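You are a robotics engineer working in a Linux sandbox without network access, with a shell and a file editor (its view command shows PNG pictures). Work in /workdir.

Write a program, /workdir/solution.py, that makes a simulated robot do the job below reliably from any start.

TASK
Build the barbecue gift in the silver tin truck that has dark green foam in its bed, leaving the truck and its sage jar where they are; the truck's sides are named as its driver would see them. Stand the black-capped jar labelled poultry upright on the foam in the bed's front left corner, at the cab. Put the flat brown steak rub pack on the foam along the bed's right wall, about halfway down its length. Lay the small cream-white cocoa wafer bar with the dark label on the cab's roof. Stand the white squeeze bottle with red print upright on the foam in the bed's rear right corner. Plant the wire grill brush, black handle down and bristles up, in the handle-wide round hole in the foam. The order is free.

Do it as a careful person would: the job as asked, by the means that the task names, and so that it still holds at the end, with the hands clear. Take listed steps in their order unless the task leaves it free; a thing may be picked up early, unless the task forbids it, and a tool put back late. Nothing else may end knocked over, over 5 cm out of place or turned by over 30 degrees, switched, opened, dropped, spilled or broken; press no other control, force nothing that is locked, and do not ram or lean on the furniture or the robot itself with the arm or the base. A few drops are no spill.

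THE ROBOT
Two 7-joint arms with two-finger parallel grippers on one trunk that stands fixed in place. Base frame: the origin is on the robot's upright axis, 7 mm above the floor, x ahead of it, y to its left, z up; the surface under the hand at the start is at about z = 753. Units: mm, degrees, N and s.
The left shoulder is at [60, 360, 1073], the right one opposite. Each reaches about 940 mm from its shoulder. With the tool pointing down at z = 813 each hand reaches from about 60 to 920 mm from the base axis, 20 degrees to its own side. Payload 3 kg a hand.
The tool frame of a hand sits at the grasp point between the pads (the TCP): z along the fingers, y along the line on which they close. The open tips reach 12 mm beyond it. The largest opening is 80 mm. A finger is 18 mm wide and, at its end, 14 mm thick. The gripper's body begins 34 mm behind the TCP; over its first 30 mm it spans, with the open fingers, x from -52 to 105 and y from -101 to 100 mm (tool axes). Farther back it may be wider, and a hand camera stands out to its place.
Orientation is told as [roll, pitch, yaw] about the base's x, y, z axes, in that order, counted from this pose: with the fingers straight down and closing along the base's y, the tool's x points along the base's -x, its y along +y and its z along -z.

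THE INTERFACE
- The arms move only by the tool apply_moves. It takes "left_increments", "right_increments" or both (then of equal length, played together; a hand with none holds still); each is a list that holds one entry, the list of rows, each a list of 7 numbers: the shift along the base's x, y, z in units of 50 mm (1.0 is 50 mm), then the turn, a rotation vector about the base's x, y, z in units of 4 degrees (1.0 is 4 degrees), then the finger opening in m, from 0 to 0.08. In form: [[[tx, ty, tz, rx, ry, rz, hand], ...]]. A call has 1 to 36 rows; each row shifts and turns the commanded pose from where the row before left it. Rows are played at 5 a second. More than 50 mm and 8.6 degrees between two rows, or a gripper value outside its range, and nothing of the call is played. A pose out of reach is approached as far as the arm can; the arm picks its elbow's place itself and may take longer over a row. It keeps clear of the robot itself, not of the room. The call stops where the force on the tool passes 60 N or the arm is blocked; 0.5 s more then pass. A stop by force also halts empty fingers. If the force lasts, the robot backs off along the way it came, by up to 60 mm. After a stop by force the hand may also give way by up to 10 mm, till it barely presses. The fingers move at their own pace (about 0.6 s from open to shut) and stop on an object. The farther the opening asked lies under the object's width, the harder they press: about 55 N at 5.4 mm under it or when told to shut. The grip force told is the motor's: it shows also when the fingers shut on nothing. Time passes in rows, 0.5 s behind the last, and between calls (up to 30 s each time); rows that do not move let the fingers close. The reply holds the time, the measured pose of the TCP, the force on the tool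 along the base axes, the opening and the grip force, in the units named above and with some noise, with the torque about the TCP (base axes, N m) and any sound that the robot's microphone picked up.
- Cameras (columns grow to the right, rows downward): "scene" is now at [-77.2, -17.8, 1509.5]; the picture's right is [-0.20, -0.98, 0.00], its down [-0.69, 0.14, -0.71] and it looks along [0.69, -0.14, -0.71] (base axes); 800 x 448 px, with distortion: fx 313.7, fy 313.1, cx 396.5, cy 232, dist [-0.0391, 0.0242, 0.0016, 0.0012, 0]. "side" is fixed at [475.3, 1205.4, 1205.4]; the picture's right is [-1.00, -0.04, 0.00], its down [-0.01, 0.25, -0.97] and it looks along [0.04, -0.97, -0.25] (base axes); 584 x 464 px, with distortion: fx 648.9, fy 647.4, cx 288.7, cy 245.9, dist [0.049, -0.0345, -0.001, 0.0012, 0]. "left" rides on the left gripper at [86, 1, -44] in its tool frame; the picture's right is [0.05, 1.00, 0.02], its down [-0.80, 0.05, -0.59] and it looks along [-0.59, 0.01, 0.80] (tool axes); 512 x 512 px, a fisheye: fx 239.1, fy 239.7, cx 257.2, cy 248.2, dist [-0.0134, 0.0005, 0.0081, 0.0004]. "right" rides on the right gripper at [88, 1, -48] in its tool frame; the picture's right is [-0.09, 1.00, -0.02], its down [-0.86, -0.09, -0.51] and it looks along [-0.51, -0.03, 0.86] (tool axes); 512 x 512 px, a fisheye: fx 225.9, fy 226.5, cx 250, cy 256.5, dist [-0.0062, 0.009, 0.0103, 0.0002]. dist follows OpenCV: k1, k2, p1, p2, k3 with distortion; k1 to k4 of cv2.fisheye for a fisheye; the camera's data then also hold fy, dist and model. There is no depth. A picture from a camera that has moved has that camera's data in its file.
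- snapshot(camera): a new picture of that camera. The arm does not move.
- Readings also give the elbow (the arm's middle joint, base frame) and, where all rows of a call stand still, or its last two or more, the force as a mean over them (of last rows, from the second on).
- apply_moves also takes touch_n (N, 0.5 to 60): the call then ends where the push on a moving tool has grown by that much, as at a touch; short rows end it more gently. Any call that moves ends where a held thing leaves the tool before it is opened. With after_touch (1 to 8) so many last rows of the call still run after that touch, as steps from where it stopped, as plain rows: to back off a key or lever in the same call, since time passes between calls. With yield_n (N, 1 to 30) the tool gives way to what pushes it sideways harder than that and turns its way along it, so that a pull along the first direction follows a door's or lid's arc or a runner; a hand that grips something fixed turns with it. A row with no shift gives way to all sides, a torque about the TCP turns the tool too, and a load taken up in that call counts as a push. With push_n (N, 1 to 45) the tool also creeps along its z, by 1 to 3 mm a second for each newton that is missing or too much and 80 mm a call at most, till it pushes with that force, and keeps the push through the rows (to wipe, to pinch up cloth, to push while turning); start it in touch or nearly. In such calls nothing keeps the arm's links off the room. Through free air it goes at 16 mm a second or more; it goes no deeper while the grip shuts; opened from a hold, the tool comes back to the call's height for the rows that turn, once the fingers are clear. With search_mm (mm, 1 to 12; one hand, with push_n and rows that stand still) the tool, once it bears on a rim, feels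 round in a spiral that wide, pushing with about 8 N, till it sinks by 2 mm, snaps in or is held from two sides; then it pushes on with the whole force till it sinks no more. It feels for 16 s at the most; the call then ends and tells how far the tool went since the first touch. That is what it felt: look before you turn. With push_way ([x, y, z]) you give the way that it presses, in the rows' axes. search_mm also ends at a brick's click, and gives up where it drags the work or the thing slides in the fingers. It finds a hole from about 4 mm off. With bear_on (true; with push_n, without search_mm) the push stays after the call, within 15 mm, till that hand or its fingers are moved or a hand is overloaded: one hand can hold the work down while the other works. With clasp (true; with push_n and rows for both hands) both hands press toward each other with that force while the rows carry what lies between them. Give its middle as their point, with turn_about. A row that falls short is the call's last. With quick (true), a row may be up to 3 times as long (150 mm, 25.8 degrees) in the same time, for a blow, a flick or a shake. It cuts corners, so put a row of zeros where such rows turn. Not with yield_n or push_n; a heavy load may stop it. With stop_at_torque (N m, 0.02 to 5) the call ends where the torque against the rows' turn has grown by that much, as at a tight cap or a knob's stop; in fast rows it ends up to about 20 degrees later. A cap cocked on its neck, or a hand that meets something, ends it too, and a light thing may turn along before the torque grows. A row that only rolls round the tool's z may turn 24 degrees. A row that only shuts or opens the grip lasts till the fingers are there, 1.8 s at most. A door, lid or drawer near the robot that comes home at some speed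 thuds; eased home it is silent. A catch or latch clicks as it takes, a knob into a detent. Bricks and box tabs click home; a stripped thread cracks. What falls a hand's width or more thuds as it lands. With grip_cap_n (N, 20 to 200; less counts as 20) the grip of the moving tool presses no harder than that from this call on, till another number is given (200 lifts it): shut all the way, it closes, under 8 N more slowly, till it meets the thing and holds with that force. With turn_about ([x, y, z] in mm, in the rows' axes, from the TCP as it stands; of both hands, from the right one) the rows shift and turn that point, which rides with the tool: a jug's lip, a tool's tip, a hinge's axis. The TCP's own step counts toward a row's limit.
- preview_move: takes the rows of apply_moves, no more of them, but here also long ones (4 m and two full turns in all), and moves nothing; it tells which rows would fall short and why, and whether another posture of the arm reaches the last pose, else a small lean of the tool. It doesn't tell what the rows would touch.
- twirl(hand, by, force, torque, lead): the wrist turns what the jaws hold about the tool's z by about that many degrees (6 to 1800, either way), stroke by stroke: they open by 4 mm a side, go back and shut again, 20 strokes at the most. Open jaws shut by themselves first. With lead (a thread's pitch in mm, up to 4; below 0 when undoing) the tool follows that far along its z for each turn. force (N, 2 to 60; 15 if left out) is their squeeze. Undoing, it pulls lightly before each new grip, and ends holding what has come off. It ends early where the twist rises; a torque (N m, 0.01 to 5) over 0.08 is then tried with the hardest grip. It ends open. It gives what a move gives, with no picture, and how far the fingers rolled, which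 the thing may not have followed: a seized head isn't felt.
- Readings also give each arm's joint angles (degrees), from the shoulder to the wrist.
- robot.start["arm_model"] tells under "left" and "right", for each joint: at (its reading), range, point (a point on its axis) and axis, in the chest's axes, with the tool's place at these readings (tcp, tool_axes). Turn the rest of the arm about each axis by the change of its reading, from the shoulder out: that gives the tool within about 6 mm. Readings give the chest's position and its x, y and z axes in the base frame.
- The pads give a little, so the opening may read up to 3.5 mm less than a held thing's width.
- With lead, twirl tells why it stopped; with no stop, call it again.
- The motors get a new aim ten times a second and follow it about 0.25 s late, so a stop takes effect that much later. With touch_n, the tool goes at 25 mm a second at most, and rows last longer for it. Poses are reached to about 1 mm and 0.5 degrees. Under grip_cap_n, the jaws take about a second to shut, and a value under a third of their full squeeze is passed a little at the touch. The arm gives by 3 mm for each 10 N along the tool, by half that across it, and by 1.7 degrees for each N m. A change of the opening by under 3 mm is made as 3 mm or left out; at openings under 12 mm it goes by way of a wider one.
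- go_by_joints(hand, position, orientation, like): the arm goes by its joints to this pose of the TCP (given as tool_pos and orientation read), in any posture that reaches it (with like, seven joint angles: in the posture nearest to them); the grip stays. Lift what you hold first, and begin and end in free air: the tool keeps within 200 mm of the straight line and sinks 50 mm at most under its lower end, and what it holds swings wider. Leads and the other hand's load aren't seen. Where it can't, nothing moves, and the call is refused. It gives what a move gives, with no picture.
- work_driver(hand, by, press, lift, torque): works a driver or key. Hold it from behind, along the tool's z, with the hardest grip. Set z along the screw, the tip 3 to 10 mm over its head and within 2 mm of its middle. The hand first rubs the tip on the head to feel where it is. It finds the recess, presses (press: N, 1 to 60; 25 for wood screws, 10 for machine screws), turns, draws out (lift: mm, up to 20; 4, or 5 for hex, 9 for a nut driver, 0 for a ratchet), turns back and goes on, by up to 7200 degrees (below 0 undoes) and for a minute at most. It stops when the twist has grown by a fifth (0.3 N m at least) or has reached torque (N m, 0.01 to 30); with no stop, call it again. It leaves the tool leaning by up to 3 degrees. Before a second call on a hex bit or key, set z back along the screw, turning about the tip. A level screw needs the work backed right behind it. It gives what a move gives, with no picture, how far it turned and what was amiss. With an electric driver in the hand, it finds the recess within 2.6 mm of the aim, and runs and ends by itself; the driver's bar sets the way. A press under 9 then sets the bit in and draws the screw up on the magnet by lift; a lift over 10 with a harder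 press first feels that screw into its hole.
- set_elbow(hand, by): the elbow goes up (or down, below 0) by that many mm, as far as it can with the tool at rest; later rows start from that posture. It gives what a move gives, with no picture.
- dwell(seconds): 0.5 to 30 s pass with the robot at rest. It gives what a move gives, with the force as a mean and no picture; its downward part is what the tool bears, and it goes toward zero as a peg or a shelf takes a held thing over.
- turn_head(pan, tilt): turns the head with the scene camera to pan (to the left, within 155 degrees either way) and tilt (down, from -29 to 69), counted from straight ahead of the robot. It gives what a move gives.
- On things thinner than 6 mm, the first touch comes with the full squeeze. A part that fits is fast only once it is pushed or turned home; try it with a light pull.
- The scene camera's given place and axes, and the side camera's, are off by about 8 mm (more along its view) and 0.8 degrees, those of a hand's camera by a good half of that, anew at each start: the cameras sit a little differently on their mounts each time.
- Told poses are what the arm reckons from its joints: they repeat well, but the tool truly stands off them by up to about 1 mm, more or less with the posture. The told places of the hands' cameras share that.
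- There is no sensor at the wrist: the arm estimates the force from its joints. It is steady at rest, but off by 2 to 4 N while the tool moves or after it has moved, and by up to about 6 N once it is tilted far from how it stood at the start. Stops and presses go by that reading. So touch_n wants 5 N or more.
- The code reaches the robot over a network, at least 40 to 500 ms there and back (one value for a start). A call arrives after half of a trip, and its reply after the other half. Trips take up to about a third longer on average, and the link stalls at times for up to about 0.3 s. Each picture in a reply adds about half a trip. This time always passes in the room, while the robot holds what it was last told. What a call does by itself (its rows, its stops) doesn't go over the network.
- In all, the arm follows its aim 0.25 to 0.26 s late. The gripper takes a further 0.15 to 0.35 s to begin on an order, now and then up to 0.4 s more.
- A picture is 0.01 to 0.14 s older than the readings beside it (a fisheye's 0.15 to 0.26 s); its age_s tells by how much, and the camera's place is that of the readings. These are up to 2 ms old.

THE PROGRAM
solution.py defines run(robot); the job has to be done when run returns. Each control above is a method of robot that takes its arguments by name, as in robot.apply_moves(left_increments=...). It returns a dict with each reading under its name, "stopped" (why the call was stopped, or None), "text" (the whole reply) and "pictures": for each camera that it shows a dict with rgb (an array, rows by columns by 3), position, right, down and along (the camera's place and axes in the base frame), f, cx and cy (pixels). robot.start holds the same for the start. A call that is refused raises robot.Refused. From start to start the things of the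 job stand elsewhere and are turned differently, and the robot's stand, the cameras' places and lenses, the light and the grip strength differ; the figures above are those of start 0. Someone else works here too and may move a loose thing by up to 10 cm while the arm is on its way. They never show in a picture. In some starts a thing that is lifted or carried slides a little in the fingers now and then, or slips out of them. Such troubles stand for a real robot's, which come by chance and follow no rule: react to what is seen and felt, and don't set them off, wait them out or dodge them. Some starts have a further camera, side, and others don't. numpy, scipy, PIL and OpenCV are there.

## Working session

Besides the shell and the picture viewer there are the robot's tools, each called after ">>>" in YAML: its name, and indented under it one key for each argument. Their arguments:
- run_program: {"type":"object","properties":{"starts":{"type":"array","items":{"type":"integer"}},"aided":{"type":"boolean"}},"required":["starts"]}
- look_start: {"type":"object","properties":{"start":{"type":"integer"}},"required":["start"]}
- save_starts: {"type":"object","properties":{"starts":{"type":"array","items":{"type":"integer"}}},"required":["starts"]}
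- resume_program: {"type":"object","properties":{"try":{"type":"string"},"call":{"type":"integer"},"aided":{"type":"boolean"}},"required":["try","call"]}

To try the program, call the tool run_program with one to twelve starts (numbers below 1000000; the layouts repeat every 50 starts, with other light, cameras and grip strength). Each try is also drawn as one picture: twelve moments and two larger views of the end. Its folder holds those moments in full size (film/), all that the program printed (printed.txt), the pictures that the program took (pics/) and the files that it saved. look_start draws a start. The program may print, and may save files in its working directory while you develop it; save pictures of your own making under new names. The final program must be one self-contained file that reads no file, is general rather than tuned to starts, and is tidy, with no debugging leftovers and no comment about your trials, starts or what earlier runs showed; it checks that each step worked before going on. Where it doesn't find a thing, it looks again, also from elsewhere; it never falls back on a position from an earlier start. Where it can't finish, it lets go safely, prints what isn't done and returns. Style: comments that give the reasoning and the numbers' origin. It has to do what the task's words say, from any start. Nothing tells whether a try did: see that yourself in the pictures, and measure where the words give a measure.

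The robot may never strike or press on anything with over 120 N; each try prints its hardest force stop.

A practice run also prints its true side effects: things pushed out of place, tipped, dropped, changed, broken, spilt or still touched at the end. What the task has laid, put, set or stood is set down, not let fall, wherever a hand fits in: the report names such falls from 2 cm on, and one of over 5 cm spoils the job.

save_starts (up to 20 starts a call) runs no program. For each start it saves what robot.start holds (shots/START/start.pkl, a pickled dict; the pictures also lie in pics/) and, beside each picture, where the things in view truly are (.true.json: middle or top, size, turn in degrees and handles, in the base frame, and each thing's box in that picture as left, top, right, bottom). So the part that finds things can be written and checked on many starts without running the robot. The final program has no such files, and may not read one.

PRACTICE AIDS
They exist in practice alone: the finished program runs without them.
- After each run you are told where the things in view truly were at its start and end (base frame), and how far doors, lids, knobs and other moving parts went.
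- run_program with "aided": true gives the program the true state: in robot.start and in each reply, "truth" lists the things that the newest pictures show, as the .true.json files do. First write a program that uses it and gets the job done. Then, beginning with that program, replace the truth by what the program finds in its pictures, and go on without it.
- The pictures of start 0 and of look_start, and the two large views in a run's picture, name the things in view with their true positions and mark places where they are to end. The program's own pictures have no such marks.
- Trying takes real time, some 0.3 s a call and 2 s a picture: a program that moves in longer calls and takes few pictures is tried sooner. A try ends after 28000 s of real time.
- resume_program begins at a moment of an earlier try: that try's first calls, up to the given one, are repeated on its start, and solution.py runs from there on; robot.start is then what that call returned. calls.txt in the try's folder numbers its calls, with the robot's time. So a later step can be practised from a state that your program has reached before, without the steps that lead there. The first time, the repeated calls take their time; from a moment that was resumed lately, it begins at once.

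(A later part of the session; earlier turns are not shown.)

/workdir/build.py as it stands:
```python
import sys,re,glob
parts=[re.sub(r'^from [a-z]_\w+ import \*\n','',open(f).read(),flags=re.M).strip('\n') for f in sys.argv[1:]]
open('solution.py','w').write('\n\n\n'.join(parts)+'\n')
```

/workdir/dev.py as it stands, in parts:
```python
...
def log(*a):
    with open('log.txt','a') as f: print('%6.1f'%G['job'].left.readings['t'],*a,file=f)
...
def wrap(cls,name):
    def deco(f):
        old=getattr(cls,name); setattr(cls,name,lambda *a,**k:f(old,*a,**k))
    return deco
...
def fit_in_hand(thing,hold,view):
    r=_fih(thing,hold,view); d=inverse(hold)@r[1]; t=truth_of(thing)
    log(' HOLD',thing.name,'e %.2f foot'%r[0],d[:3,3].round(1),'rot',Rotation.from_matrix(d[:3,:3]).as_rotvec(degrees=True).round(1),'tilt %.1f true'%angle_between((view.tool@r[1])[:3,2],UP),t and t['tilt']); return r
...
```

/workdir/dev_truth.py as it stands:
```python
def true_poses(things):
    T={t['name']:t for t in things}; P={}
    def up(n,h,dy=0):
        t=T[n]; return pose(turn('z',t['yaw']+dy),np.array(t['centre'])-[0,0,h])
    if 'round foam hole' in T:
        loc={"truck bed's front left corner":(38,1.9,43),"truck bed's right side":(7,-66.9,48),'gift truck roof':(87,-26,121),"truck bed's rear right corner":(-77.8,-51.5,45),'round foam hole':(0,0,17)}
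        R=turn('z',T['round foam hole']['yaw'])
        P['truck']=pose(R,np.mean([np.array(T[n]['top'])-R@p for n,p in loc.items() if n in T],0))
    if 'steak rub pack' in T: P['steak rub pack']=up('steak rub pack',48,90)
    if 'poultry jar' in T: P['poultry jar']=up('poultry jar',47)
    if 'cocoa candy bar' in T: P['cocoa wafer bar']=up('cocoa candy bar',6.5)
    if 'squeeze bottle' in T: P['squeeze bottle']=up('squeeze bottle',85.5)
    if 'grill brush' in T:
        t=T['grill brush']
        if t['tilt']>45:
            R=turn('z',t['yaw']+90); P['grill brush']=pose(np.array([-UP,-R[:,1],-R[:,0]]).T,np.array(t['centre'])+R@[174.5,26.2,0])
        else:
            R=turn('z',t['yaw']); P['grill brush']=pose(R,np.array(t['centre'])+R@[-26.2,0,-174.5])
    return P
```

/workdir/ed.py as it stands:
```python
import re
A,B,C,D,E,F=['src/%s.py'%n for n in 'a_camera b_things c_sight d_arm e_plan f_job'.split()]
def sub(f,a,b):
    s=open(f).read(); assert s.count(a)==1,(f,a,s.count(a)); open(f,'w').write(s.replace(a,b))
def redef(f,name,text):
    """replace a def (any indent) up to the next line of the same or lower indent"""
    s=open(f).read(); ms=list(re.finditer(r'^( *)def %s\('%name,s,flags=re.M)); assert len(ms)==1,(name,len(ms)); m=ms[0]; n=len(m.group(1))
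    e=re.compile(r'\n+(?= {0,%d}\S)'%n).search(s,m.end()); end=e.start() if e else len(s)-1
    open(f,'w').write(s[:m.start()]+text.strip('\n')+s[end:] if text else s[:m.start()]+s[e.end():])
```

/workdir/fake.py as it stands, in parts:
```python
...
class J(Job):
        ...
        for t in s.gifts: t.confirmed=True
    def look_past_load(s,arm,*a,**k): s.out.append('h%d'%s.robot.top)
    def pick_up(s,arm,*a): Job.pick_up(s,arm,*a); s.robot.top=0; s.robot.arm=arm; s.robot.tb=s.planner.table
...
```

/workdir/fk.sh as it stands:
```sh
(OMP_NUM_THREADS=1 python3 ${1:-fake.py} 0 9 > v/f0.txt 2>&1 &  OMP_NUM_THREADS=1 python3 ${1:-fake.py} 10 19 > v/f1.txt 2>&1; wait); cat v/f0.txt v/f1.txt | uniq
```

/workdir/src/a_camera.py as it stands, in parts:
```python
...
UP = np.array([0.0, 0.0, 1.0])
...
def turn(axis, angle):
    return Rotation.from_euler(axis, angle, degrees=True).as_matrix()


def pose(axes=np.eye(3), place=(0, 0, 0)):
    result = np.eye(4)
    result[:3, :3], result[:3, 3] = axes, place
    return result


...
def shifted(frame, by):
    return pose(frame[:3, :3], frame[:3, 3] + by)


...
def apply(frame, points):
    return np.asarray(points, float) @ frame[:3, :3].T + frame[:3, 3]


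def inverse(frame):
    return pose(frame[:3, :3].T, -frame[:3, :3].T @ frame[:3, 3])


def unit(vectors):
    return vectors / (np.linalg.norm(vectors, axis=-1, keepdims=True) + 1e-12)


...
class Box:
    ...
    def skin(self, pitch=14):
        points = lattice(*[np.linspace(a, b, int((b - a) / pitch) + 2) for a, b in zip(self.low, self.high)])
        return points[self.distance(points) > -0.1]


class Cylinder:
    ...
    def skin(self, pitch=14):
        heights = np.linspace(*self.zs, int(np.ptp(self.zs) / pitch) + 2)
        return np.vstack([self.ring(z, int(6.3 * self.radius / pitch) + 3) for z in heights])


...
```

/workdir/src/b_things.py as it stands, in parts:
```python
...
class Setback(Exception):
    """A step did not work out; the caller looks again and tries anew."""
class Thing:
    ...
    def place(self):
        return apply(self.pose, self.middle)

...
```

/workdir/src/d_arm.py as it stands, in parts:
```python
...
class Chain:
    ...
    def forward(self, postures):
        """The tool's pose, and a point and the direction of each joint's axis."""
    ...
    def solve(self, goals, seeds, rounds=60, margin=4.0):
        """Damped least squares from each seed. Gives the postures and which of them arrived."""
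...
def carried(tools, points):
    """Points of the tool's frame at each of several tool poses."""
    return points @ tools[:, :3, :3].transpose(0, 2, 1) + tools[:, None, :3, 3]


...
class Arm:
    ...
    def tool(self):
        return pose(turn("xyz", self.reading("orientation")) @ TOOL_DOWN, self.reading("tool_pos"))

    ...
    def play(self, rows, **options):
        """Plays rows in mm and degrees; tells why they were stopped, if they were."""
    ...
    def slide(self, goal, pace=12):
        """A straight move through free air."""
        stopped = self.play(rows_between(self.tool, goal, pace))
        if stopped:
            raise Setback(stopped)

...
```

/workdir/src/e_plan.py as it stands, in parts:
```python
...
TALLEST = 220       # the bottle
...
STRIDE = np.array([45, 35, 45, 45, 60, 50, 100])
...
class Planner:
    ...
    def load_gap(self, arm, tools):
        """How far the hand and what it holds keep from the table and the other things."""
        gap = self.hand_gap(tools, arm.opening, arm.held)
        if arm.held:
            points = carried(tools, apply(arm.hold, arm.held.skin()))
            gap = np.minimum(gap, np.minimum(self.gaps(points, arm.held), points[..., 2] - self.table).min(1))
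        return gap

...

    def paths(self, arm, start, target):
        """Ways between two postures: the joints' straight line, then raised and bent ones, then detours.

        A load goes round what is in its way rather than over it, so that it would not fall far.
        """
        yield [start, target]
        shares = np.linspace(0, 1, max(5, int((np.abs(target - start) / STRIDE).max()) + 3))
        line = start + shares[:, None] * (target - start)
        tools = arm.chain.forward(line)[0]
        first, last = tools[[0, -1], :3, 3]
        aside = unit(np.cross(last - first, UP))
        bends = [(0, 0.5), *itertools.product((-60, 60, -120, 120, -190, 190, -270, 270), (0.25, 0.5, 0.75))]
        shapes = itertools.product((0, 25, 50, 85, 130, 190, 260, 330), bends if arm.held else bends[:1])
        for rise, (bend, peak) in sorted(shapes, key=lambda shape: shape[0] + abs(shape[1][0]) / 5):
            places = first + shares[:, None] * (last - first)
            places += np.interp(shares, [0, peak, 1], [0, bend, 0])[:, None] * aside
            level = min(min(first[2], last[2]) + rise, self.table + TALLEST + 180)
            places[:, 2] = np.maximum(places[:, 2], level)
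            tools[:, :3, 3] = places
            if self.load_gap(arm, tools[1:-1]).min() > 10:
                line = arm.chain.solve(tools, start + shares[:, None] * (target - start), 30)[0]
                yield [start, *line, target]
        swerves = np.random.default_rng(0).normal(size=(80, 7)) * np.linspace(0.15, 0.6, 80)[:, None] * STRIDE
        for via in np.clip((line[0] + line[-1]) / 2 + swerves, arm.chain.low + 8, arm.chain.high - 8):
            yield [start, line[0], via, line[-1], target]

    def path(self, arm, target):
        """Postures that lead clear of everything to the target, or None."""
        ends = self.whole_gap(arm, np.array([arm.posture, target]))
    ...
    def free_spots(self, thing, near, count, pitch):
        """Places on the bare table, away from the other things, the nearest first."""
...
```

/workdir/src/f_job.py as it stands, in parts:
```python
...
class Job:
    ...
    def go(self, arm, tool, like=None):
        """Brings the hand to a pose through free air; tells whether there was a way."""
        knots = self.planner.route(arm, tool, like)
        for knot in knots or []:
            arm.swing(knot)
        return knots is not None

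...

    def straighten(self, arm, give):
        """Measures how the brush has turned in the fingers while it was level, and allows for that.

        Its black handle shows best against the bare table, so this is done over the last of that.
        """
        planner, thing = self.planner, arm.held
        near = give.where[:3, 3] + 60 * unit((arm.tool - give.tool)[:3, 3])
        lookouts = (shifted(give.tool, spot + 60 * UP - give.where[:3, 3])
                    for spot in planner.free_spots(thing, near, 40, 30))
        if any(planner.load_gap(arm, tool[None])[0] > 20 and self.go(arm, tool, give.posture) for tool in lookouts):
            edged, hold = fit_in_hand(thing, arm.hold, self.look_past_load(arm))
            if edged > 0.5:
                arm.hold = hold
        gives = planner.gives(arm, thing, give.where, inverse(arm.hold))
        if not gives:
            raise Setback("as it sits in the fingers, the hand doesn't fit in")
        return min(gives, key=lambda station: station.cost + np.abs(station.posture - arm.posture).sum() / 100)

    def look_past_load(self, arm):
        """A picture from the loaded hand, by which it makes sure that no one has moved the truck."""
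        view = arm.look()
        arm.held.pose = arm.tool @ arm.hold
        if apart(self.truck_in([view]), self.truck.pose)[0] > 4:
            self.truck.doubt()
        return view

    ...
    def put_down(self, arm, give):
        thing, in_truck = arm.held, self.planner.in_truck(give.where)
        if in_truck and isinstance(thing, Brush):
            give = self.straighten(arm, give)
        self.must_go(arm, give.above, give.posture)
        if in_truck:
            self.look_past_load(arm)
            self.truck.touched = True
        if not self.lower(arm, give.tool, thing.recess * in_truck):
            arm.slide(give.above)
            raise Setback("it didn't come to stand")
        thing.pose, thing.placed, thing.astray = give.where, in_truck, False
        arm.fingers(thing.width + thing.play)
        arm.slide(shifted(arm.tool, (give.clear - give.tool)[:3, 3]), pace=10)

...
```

```bash
cd /workdir && cat > e7.py <<'EOF'
from ed import *
redef(F,'straighten','''
    def bring_to_truck(self, arm, give):
        """Carries the thing low over the table to the last bare spot before the truck; tells whether it could."""
        planner = self.planner
        near = give.where[:3, 3] + 100 * unit((arm.tool - give.tool)[:3, 3])
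        tools = (shifted(give.tool, spot + 50 * UP - give.where[:3, 3])
                 for spot in planner.free_spots(arm.held, near, 40, 30))
        roomy = (tool for tool in tools if planner.load_gap(arm, tool[None])[0] > 30)
        return any(self.go(arm, tool, give.posture) for tool in itertools.islice(roomy, 6))

    def straighten(self, arm, give):
        """Measures how the brush has turned in the fingers while it was level, and allows for that.

        The other things hang under the fingers, and so can only slide straight down.
        """
        merit, hold = fit_in_hand(arm.held, arm.hold, self.look_past_load(arm))
        if merit > 0.5:
            arm.hold = hold
        gives = self.planner.gives(arm, arm.held, give.where, inverse(arm.hold))
        if not gives:
            raise Setback("as the brush sits in the fingers, the hand doesn't fit in")
        return min(gives, key=lambda station: station.cost + np.abs(station.posture - arm.posture).sum() / 100)
''')
sub(F,"if in_truck and isinstance(thing, Brush):","if in_truck and self.bring_to_truck(arm, give) and isinstance(thing, Brush):")
sub(E,'''        yield [start, target]
        shares = np.linspace(0, 1, max(5, int((np.abs(target - start) / STRIDE).max()) + 3))
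        line = start + shares[:, None] * (target - start)
        tools = arm.chain.forward(line)[0]
        first, last = tools[[0, -1], :3, 3]
''','''        shares = np.linspace(0, 1, max(5, int((np.abs(target - start) / STRIDE).max()) + 3))
        line = start + shares[:, None] * (target - start)
        tools = arm.chain.forward(line)[0]
        first, last = tools[[0, -1], :3, 3]
        if not arm.held or tools[:, 2, 3].max() < max(first[2], last[2]) + 25:
            yield [start, target]
''')
EOF
python3 e7.py; sh fk.sh | sed 's/ v2//g; s/ [0-9.]*\/[0-9.]*//g' | cut -c1-150
cat > x_drop.py <<'EOF'
DROPPED=set()
@wrap(Job,'put_down')
def _(old,job,arm,give):
    t=arm.held
    if t.name not in DROPPED and t in job.gifts[1:4]:
        DROPPED.add(t.name); rng=np.random.default_rng(int(abs(t.place[0]*10)))
        arm.slide(shifted(arm.tool,15*UP))
        for sgn in rng.permutation([-1,1]):
            g=arm.tool@pose(turn('y',sgn*32))
            if job.planner.load_gap(arm,g[None])[0]>10 and job.go(arm,g,arm.posture): break
        arm.held=None; arm.asked_opening=t.width+20; arm.play(np.zeros((5,6))); arm.asked_opening=0; log('DROP'); arm.held=t; arm.play(np.zeros((3,6)))
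    return old(job,arm,give)
EOF
python3 build.py src/[a-f]_*.py dev_truth.py dev.py x_drop.py
```

```text
0 3 bar:l h158 pack:l h140 jar:l h141 bottle:l h142 brush:l h174 h174 163 10s
1 3 bar:l h181 pack:l h140 jar:l h141 bottle:l h142 brush:l h174 h174 156 7s
2 3 bar:l h182 pack:l h179 jar:l h141 bottle:l h142 brush:l h174 h174 164 8s
3 3 bar:l h152 pack:l h140 jar:l h141 bottle:l h142 brush:l h175 h175 155 8s
4 3 bar:l h181 pack:r* pack:l h179 jar:l h141 bottle:l h142 brush:l h173 h173 177 9s
5 3 bar:l h181 pack:l h141 jar:l h142 bottle:l h143 brush:l h173 h173 155 9s
6 3 bar:l h152 pack:l h140 jar:l h142 bottle:l h142 brush:l h175 h175 168 10s
7 3 bar:l h181 pack:l h140 jar:l h141 bottle:l h142 brush:l h174 h174 156 8s
8 3 bar:l h181 pack:l h140 jar:l h142 bottle:l h143 brush:l h173 h173 156 8s
9 3 bar:l h152 pack:l h140 jar:l h142 bottle:l h142 brush:l h174 h174 169 10s
10 3 bar:l h152 pack:l h140 jar:l h141 bottle:l h142 brush:l h175 h175 172 8s
11 3 bar:l h182 pack:l h140 jar:l h141 bottle:l h143 brush:l h173 h173 167 9s
12 3 bar:l h181 pack:l h140 jar:l h141 bottle:l h143 brush:l h175 h175 169 8s
13 3 bar:l h152 pack:l h140 jar:l h142 bottle:l h143 brush:l h174 h174 158 7s
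14 3 bar:l h182 pack:l h140 jar:l h142 bottle:l h142 brush:l h174 h174 164 8s
15 3 bar:l h181 pack:l h140 jar:l h142 bottle:l h142 brush:l h174 h174 164 10s
16 3 bar:l h182 pack:l h140 jar:l h141 bottle:l h142 brush:l h174 h174 160 8s
17 3 bar:l h181 pack:l h140 jar:l h142 bottle:l h142 brush:l h175 h175 157 7s
18 3 jar:r* bar:l h182 pack:l h180 jar:l h141 bottle:l h142 brush:l h174 h174 185 16s
19 3 bar:l h182 pack:l h140 jar:l h141 bottle:l h142 brush:l h174 h174 159 8s
```

```bash
cd /workdir && cat > e8.py <<'EOF'
from ed import *
redef(E,'paths','''
    def paths(self, arm, start, target):
        """Ways between two postures: the joints' straight line, then raised and bent ones, then detours.

        A load goes round what is in its way rather than over it, so that it would not fall far.
        """
        shares = np.linspace(0, 1, max(5, int((np.abs(target - start) / STRIDE).max()) + 3))
        line = straight = start + shares[:, None] * (target - start)
        tools = arm.chain.forward(line)[0]
        lowest = carried(tools, apply(arm.hold, arm.held.skin()) if arm.held else np.zeros((1, 3)))[..., 2].min(1)
        if not arm.held or lowest.max() < lowest[[0, -1]].max() + 25:
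            yield [start, target]
        first, last = tools[[0, -1], :3, 3]
        overhang, aside = tools[:, 2, 3] - lowest, unit(np.cross(last - first, UP))
        bends = [(0, 0.5), *itertools.product((-60, 60, -120, 120, -190, 190, -270, 270), (0.25, 0.5, 0.75))]
        shapes = itertools.product((0, 25, 50, 85, 130, 190, 260, 330), bends if arm.held else bends[:1])
        for rise, (bend, peak) in sorted(shapes, key=lambda shape: shape[0] + abs(shape[1][0]) / 5):
            tools[:, :3, 3] = first + np.outer(shares, last - first)
            tools[:, :3, 3] += np.outer(np.interp(shares, [0, peak, 1], [0, bend, 0]), aside)
            level = min(lowest[[0, -1]].min() + rise, self.table + TALLEST + 180 - overhang.max())
            tools[:, 2, 3] = overhang + np.maximum(np.interp(shares, [0, 1], lowest[[0, -1]]), level)
            if self.load_gap(arm, tools[1:-1]).min() > 10:
                line = arm.chain.solve(tools, straight, 30)[0]
                yield [start, *line, target]
        swerves = np.random.default_rng(0).normal(size=(80, 7)) * np.linspace(0.15, 0.6, 80)[:, None] * STRIDE
        for via in np.clip((line[0] + line[-1]) / 2 + swerves, arm.chain.low + 8, arm.chain.high - 8):
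            yield [start, line[0], via, line[-1], target]
''')
sub('fake.py',"    def look_past_load(s,arm,*a,**k): s.out.append('h%d'%s.robot.top)","    def look_past_load(s,arm,*a,**k): pass\n    def bring_to_truck(s,*a): r=Job.bring_to_truck(s,*a); s.out.append('h%d'%s.robot.top if r else 'NOLOOKOUT'); return r")
EOF
python3 e8.py; sh fk.sh | sed 's/ v2//g; s/ [0-9.]*\/[0-9.]*//g; s/:l//g' | cut -c1-150; python3 build.py src/[a-f]_*.py dev_truth.py dev.py x_drop.py
```

```text
0 3 bar h52 pack h49 jar h51 bottle h51 brush h49 162 10s
1 3 bar h51 pack h69 jar h51 bottle h52 brush h49 155 6s
2 3 bar h72 pack h70 jar h51 bottle h51 brush h49 163 7s
3 3 bar h51 pack h69 jar h51 bottle h51 brush h49 154 7s
4 3 bar h51 pack:r* pack h49 jar h50 bottle h52 brush h49 176 8s
5 3 bar h51 pack h58 jar h51 bottle h52 brush h49 154 8s
6 3 bar h97 pack h81 jar h51 bottle h52 brush h49 167 9s
7 3 bar h51 pack h70 jar h50 bottle h52 brush h49 155 7s
8 3 bar h51 pack h49 jar h51 bottle h52 brush h49 155 7s
9 3 bar h52 pack h49 jar h51 bottle h52 brush h49 168 8s
10 3 bar h131 pack h70 jar h50 bottle h51 brush h49 171 7s
11 3 bar h52 pack h49 jar h51 bottle h51 brush h49 166 8s
12 3 bar h72 pack h70 jar h51 bottle h52 brush h49 169 7s
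13 3 bar h51 pack h49 jar h51 bottle h51 brush h49 157 6s
14 3 bar h52 pack h76 jar h51 bottle h52 brush h49 161 7s
15 3 bar h51 pack h49 jar h51 bottle h52 brush h49 163 9s
16 3 bar h52 pack h70 jar h51 bottle h52 brush h49 157 7s
17 3 bar h51 pack h70 jar h51 bottle h52 brush h49 156 6s
18 3 jar:r* bar h52 pack h76 jar h59 bottle h51 brush h49 184 15s
19 3 bar h52 pack h50 jar h50 bottle h51 brush h49 158 6s
```

>>> run_program:
  starts: [3,6,7,9]
  aided: true

```text
start 3: the program ran to its end; ended at 1838 s after 1043 calls; force stops 0; side effects: sauce bottle tipped; poultry jar tipped; poultry jar was dropped, not set down; picture: runs/015_start3/film.png
truly, at the start (base frame, mm): poultry jar middle [536.0, 222.0, 805.0], turned 1.0 degrees; truck bed's front left corner top [781.0, 158.0, 801.0], turned 67.0 degrees; steak rub pack middle [392.0, -125.0, 806.0], turned -4.0 degrees; truck bed's right side top [833.0, 102.0, 806.0], turned 67.0 degrees; cocoa candy bar middle [332.0, 453.0, 765.0], turned -26.0 degrees; gift truck roof top [826.0, 192.0, 879.0], turned 67.0 degrees; squeeze bottle middle [550.0, -129.0, 844.0], turned -11.0 degrees; truck bed's rear right corner top [785.0, 30.0, 803.0], turned 67.0 degrees; grill brush middle [387.0, 5.0, 771.0], turned -75.0 degrees; round foam hole top [768.0, 122.0, 775.0], turned 67.0 degrees; nozzle tip cap middle [550.0, -129.0, 968.0], turned -11.0 degrees; nozzle cap middle [550.0, -129.0, 944.0], turned -11.0 degrees; cap tether middle [569.0, -120.0, 943.0]; jar cap middle [536.0, 222.0, 847.0], turned 1.0 degrees; jar cap middle [733.0, 46.0, 895.0], turned -115.0 degrees; paper shred tuft middle [553.0, -272.0, 768.0]
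truly, at the end (base frame, mm): poultry jar middle [585.0, 271.0, 780.0], turned -42.0 degrees; truck bed's front left corner top [782.0, 159.0, 801.0], turned 66.0 degrees; steak rub pack middle [830.0, 84.0, 854.0], turned 66.0 degrees; truck bed's right side top [832.0, 102.0, 806.0], turned 66.0 degrees; cocoa candy bar middle [832.0, 192.0, 886.0], turned -24.0 degrees; gift truck roof top [828.0, 191.0, 879.0], turned 66.0 degrees; squeeze bottle middle [511.0, -106.0, 784.0], turned 64.0 degrees; truck bed's rear right corner top [783.0, 31.0, 803.0], turned 66.0 degrees; grill brush middle [384.0, 4.0, 771.0], turned -76.0 degrees; round foam hole top [768.0, 123.0, 775.0], turned 66.0 degrees; glue gun switch middle [659.0, -625.0, 857.0], slid to 0.0 (shut 0.0, open 9.0); stick-on gift bow middle [583.0, 542.0, 769.0], turned -146.0 degrees; hot glue stick middle [675.0, -617.0, 845.0], turned 53.0 degrees; box lid middle [640.0, 679.0, 854.0], turned -119.0 degrees; hot glue gun middle [652.0, -628.0, 811.0], turned 27.0 degrees; glue gun trigger middle [652.0, -628.0, 795.0], turned to -0.0 degrees (shut 0.0, open 26.0)
truly, parts that move: glue gun switch slides from 0 (shut) to 9 (open) mm: 0 at the start, 0 to 0 on the way, 0 at the end; glue gun trigger turns from 0 (shut) to 26 (open) degrees: -0 at the start, -0 to -0 on the way, -0 at the end; gift truck front left wheel turns from 0 (shut) to 360 (open) degrees: -0 at the start, -5.7 to -0 on the way, -5.6 at the end; gift truck rear left wheel turns from 0 (shut) to 360 (open) degrees: -0 at the start, -5.9 to -0 on the way, -5.6 at the end; gift truck rear right wheel turns from 0 (shut) to 360 (open) degrees: -4.6 at the start, -5.7 to -4.6 on the way, -5.6 at the end
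Setback: the steak rub pack slipped out of the fingers
Setback: the squeeze bottle slipped out of the fingers
Setback: the fingers missed it
Setback: the steak rub pack isn't where it was
Setback: the steak rub pack isn't where it was
Setback: the poultry jar slipped out of the fingers
Setback: the poultry jar is nowhere to be seen
Setback: the poultry jar is nowhere to be seen
Setback: the fingers missed it
Setback: the fingers missed it
Setback: the fingers missed it
Setback: the fingers missed it
Setback: no grip reaches it
Setback: no grip reaches it
Setback: no grip reaches it
Setback: no grip reaches it
Setback: no grip reaches it
Setback: no grip reaches it
Setback: no grip reaches it
Setback: it didn't come to stand
Setback: it didn't come to stand
Setback: it didn't come to stand
Setback: it didn't come to stand
Setback: it didn't come to stand
Setback: it didn't come to stand
Setback: it didn't come to stand
Not done: the poultry jar is not in the truck.
Not done: the squeeze bottle is not in the truck.
Not done: the grill brush is not in the truck.
RES bar [1, -2, 0]/0 pack [2, 0, 0]/0 jar [23, 226, -68]/90 bottle [-236, 193, -104]/90 brush [-137, 181, -4]/91

start 6: the program ran to its end; ended at 1694 s after 931 calls; force stops 0; side effects: poultry jar tipped; poultry jar was dropped, not set down; picture: runs/015_start6/film.png
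truly, at the start (base frame, mm): poultry jar middle [594.0, 186.0, 804.0], turned -145.0 degrees; truck bed's front left corner top [839.0, 142.0, 800.0], turned 66.0 degrees; steak rub pack middle [622.0, -127.0, 805.0], turned 105.0 degrees; truck bed's right side top [889.0, 85.0, 805.0], turned 66.0 degrees; cocoa candy bar middle [449.0, 134.0, 764.0], turned -52.0 degrees; gift truck roof top [884.0, 175.0, 878.0], turned 66.0 degrees; squeeze bottle middle [658.0, -7.0, 843.0], turned -138.0 degrees; truck bed's rear right corner top [840.0, 14.0, 802.0], turned 66.0 degrees; grill brush middle [424.0, 2.0, 770.0], turned -109.0 degrees; round foam hole top [825.0, 106.0, 774.0], turned 66.0 degrees; nozzle tip cap middle [658.0, -7.0, 967.0], turned -138.0 degrees; cap tether middle [653.0, -27.0, 942.0]; nozzle cap middle [658.0, -7.0, 943.0], turned -138.0 degrees; jar cap middle [594.0, 186.0, 846.0], turned -145.0 degrees; jar cap middle [724.0, -296.0, 846.0], turned -99.0 degrees; jar cap middle [789.0, 31.0, 894.0], turned -116.0 degrees
truly, at the end (base frame, mm): poultry jar middle [594.0, 258.0, 779.0], turned 180.0 degrees; truck bed's front left corner top [838.0, 139.0, 800.0], turned 66.0 degrees; steak rub pack middle [839.0, 86.0, 812.0], turned -115.0 degrees; truck bed's right side top [888.0, 83.0, 805.0], turned 66.0 degrees; cocoa candy bar middle [885.0, 172.0, 885.0], turned 156.0 degrees; gift truck roof top [883.0, 172.0, 878.0], turned 66.0 degrees; squeeze bottle middle [841.0, 11.0, 888.0], turned -126.0 degrees; truck bed's rear right corner top [839.0, 11.0, 802.0], turned 66.0 degrees; grill brush middle [502.0, 23.0, 770.0], turned -72.0 degrees; round foam hole top [824.0, 104.0, 774.0], turned 66.0 degrees; glue gun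 switch middle [702.0, -639.0, 856.0], slid to 0.0 (shut 0.0, open 9.0); stick-on gift bow middle [666.0, 471.0, 768.0], turned -102.0 degrees; hot glue stick middle [718.0, -632.0, 844.0], turned 52.0 degrees; box lid middle [686.0, 668.0, 849.0], turned -81.0 degrees; jar cap middle [595.0, 299.0, 779.0], turned 180.0 degrees; hot glue gun middle [694.0, -642.0, 810.0], turned 26.0 degrees
truly, parts that move: glue gun switch slides from 0 (shut) to 9 (open) mm: 0 at the start, 0 to 0 on the way, 0 at the end; glue gun trigger turns from 0 (shut) to 26 (open) degrees: -0 at the start, -0 to -0 on the way, -0 at the end; gift truck front left wheel turns from 0 (shut) to 360 (open) degrees: -0 at the start, -5.3 to 0.1 on the way, -5.3 at the end; gift truck rear left wheel turns from 0 (shut) to 360 (open) degrees: -0 at the start, -5.7 to 0.1 on the way, -5.7 at the end; gift truck rear right wheel turns from 0 (shut) to 360 (open) degrees: 0.1 at the start, -5.7 to 0.1 on the way, -5.7 at the end
Setback: no clear way for the arm
Setback: the cocoa wafer bar isn't where it was
Setback: the cocoa wafer bar slipped out of the fingers
Setback: no clear way for the arm
Setback: the cocoa wafer bar slipped out of the fingers
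Setback: the steak rub pack slipped out of the fingers
Setback: the steak rub pack slipped out of the fingers
Setback: the poultry jar slipped out of the fingers
Setback: the poultry jar is nowhere to be seen
Setback: the poultry jar is nowhere to be seen
Setback: the poultry jar is nowhere to be seen
Setback: the poultry jar is nowhere to be seen
Setback: the poultry jar is nowhere to be seen
Setback: the poultry jar isn't where it was
Setback: the squeeze bottle slipped out of the fingers
Setback: the squeeze bottle isn't where it was
Setback: the grill brush slipped out of the fingers
Setback: no grip reaches it
Setback: no grip reaches it
Setback: no grip reaches it
Setback: no grip reaches it
Setback: no grip reaches it
Setback: no grip reaches it
Not done: the poultry jar is not in the truck.
Not done: the grill brush is not in the truck.
RES bar [-1, 0, 0]/0 pack [2, 51, -41]/90 jar [10, 271, -68]/90 bottle [0, -2, 0]/2 brush [-68, 149, -4]/91

start 7: the program ran to its end; ended at 1857 s after 930 calls; force stops 0; side effects: sauce bottle tipped; shred was pushed out of place; sauce bottle was dropped, not set down; squeeze bottle was let fall 12 cm into its place; picture: runs/015_start7/film.png
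truly, at the start (base frame, mm): poultry jar middle [490.0, 280.0, 805.0], turned -34.0 degrees; truck bed's front left corner top [788.0, 97.0, 801.0], turned 73.0 degrees; steak rub pack middle [326.0, -259.0, 806.0], turned 147.0 degrees; truck bed's right side top [844.0, 47.0, 806.0], turned 73.0 degrees; cocoa candy bar middle [451.0, 34.0, 765.0], turned -141.0 degrees; gift truck roof top [829.0, 136.0, 879.0], turned 73.0 degrees; squeeze bottle middle [615.0, -228.0, 844.0], turned 166.0 degrees; truck bed's rear right corner top [804.0, -30.0, 803.0], turned 73.0 degrees; grill brush middle [399.0, -64.0, 771.0], turned -100.0 degrees; round foam hole top [778.0, 60.0, 775.0], turned 73.0 degrees; nozzle tip cap middle [615.0, -228.0, 967.0], turned 166.0 degrees; cap tether middle [596.0, -236.0, 943.0]; jar cap middle [490.0, 280.0, 847.0], turned -34.0 degrees; nozzle cap middle [615.0, -228.0, 944.0], turned 166.0 degrees; nougat multipack middle [697.0, 283.0, 767.0], turned 4.0 degrees; foil heart bag middle [683.0, 360.0, 770.0], turned -6.0 degrees
truly, at the end (base frame, mm): poultry jar middle [791.0, 104.0, 848.0], turned -150.0 degrees; truck bed's front left corner top [791.0, 104.0, 801.0], turned 73.0 degrees; steak rub pack middle [846.0, 35.0, 854.0], turned -104.0 degrees; truck bed's right side top [848.0, 54.0, 806.0], turned 73.0 degrees; cocoa candy bar middle [833.0, 139.0, 886.0], turned 163.0 degrees; gift truck roof top [832.0, 143.0, 879.0], turned 73.0 degrees; squeeze bottle middle [624.0, -238.0, 784.0], turned 166.0 degrees; truck bed's rear right corner top [808.0, -23.0, 803.0], turned 73.0 degrees; grill brush middle [392.0, -69.0, 771.0], turned -99.0 degrees; round foam hole top [782.0, 67.0, 775.0], turned 73.0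 degrees; box lid middle [573.0, 609.0, 848.0], turned -75.0 degrees; stick-on gift bow middle [460.0, 464.0, 769.0], turned -83.0 degrees; gift box middle [573.0, 609.0, 803.0], turned -75.0 degrees; glue gun switch middle [747.0, -694.0, 857.0], slid to 0.0 (shut 0.0, open 9.0); foil heart bag middle [683.0, 360.0, 770.0], turned -6.0 degrees; wooden heart middle [528.0, -546.0, 761.0], turned -86.0 degrees
truly, parts that move: glue gun switch slides from 0 (shut) to 9 (open) mm: 0 at the start, 0 to 0 on the way, 0 at the end; gift truck front left wheel turns from 0 (shut) to 360 (open) degrees: -0 at the start, -0 to 17.1 on the way, 16.3 at the end; gift truck rear left wheel turns from 0 (shut) to 360 (open) degrees: -0 at the start, -0 to 17 on the way, 17 at the end; gift truck rear right wheel turns from 0 (shut) to 360 (open) degrees: 5.6 at the start, 5.6 to 5.6 on the way, 5.6 at the end; glue gun trigger turns from 0 (shut) to 26 (open) degrees: -0 at the start, -0 to -0 on the way, -0 at the end
Setback: the steak rub pack slipped out of the fingers
Setback: the steak rub pack slipped out of the fingers
Setback: the steak rub pack isn't where it was
Setback: the steak rub pack slipped out of the fingers
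Setback: the poultry jar slipped out of the fingers
Setback: the squeeze bottle slipped out of the fingers
Setback: the fingers missed it
Setback: no grip reaches it
Setback: no grip reaches it
Setback: no grip reaches it
Setback: no grip reaches it
Setback: no grip reaches it
Setback: it didn't come to stand
Setback: it didn't come to stand
Setback: it didn't come to stand
Setback: it didn't come to stand
Setback: it didn't come to stand
Setback: the grill brush slipped out of the fingers
Setback: it didn't come to stand
Not done: the squeeze bottle is not in the truck.
Not done: the grill brush is not in the truck.
RES bar [-4, 0, 0]/0 pack [0, 1, 0]/0 jar [1, 0, 0]/0 bottle [-260, 113, -104]/91 brush [-194, 164, -4]/91

start 9: the program ran to its end; ended at 1054 s after 592 calls; force stops 0; side effects: poultry jar tipped; glue stick was pushed out of place; stick glass was pushed out of place; glue stick was pushed out of place; poultry jar was dropped, not set down; picture: runs/015_start9/film.png
truly, at the start (base frame, mm): poultry jar middle [562.0, 200.0, 815.0], turned 171.0 degrees; truck bed's front left corner top [787.0, 75.0, 811.0], turned 63.0 degrees; steak rub pack middle [466.0, -282.0, 816.0], turned -89.0 degrees; truck bed's right side top [835.0, 17.0, 816.0], turned 63.0 degrees; cocoa candy bar middle [359.0, 369.0, 774.0], turned -47.0 degrees; gift truck roof top [834.0, 107.0, 889.0], turned 63.0 degrees; squeeze bottle middle [592.0, -219.0, 853.0], turned 127.0 degrees; truck bed's rear right corner top [783.0, -52.0, 813.0], turned 63.0 degrees; grill brush middle [376.0, -22.0, 781.0], turned -84.0 degrees; round foam hole top [772.0, 41.0, 785.0], turned 63.0 degrees; nozzle tip cap middle [592.0, -219.0, 977.0],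 turned 127.0 degrees; cap tether middle [572.0, -213.0, 953.0]; nozzle cap middle [592.0, -219.0, 954.0], turned 127.0 degrees; jar cap middle [562.0, 200.0, 856.0], turned 171.0 degrees; jar cap middle [733.0, -33.0, 904.0], turned -119.0 degrees; jar cap middle [645.0, -357.0, 856.0], turned -94.0 degrees
truly, at the end (base frame, mm): poultry jar middle [541.0, 255.0, 789.0], turned -164.0 degrees; truck bed's front left corner top [788.0, 75.0, 811.0], turned 63.0 degrees; steak rub pack middle [833.0, -4.0, 864.0], turned -117.0 degrees; truck bed's right side top [835.0, 16.0, 816.0], turned 63.0 degrees; cocoa candy bar middle [837.0, 106.0, 895.0], turned 153.0 degrees; gift truck roof top [834.0, 106.0, 889.0], turned 63.0 degrees; squeeze bottle middle [484.0, 81.0, 853.0], turned -38.0 degrees; truck bed's rear right corner top [783.0, -53.0, 813.0], turned 63.0 degrees; grill brush middle [376.0, -22.0, 781.0], turned -84.0 degrees; round foam hole top [772.0, 40.0, 785.0], turned 63.0 degrees; nozzle cap middle [484.0, 81.0, 954.0], turned -37.0 degrees; cap tether middle [504.0, 80.0, 953.0]; nozzle tip cap middle [484.0, 81.0, 977.0], turned -37.0 degrees; jar cap middle [529.0, 294.0, 790.0], turned -164.0 degrees; stick-on gift bow middle [542.0, 484.0, 778.0], turned -128.0 degrees; paper shred scrap middle [633.0, 11.0, 769.0], its own corners [[640.0, 38.0, 768.0], [624.0, -14.0, 768.0], [626.0, -15.0, 768.0], [643.0, 37.0, 768.0]], 100% lying open
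truly, parts that move: glue gun switch slides from 0 (shut) to 9 (open) mm: 0 at the start, 0 to 0 on the way, 0 at the end; glue gun trigger turns from 0 (shut) to 26 (open) degrees: -0 at the start, -0 to -0 on the way, -0 at the end; gift truck front left wheel turns from 0 (shut) to 360 (open) degrees: -0 at the start, -0.6 to -0 on the way, -0.5 at the end; gift truck rear left wheel turns from 0 (shut) to 360 (open) degrees: -0 at the start, -0.6 to -0 on the way, -0.6 at the end; gift truck rear right wheel turns from 0 (shut) to 360 (open) degrees: -0.6 at the start, -0.6 to 0.2 on the way, -0.5 at the end
Setback: the steak rub pack slipped out of the fingers
Setback: the steak rub pack slipped out of the fingers
Setback: the squeeze bottle slipped out of the fingers
Setback: the poultry jar slipped out of the fingers
Setback: the poultry jar is nowhere to be seen
Setback: the poultry jar is nowhere to be seen
Setback: the poultry jar is nowhere to be seen
Setback: the poultry jar is nowhere to be seen
Setback: the poultry jar is nowhere to be seen
Setback: the poultry jar is nowhere to be seen
Setback: no clear way for the arm
Setback: no clear way for the arm
Setback: no clear way for the arm
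Setback: no clear way for the arm
Setback: no clear way for the arm
Setback: no clear way for the arm
Setback: no clear way for the arm
Setback: no clear way for the arm
Setback: no clear way for the arm
Setback: no clear way for the arm
Setback: no clear way for the arm
Setback: no clear way for the arm
Setback: no clear way for the arm
Setback: no clear way for the arm
Not done: the poultry jar is not in the truck.
Not done: the squeeze bottle is not in the truck.
Not done: the grill brush is not in the truck.
RES bar [0, 0, 0]/0 pack [0, -2, 0]/0 jar [49, 302, -69]/90 bottle [-17, 327, -46]/0 brush [-118, 193, -4]/91
```

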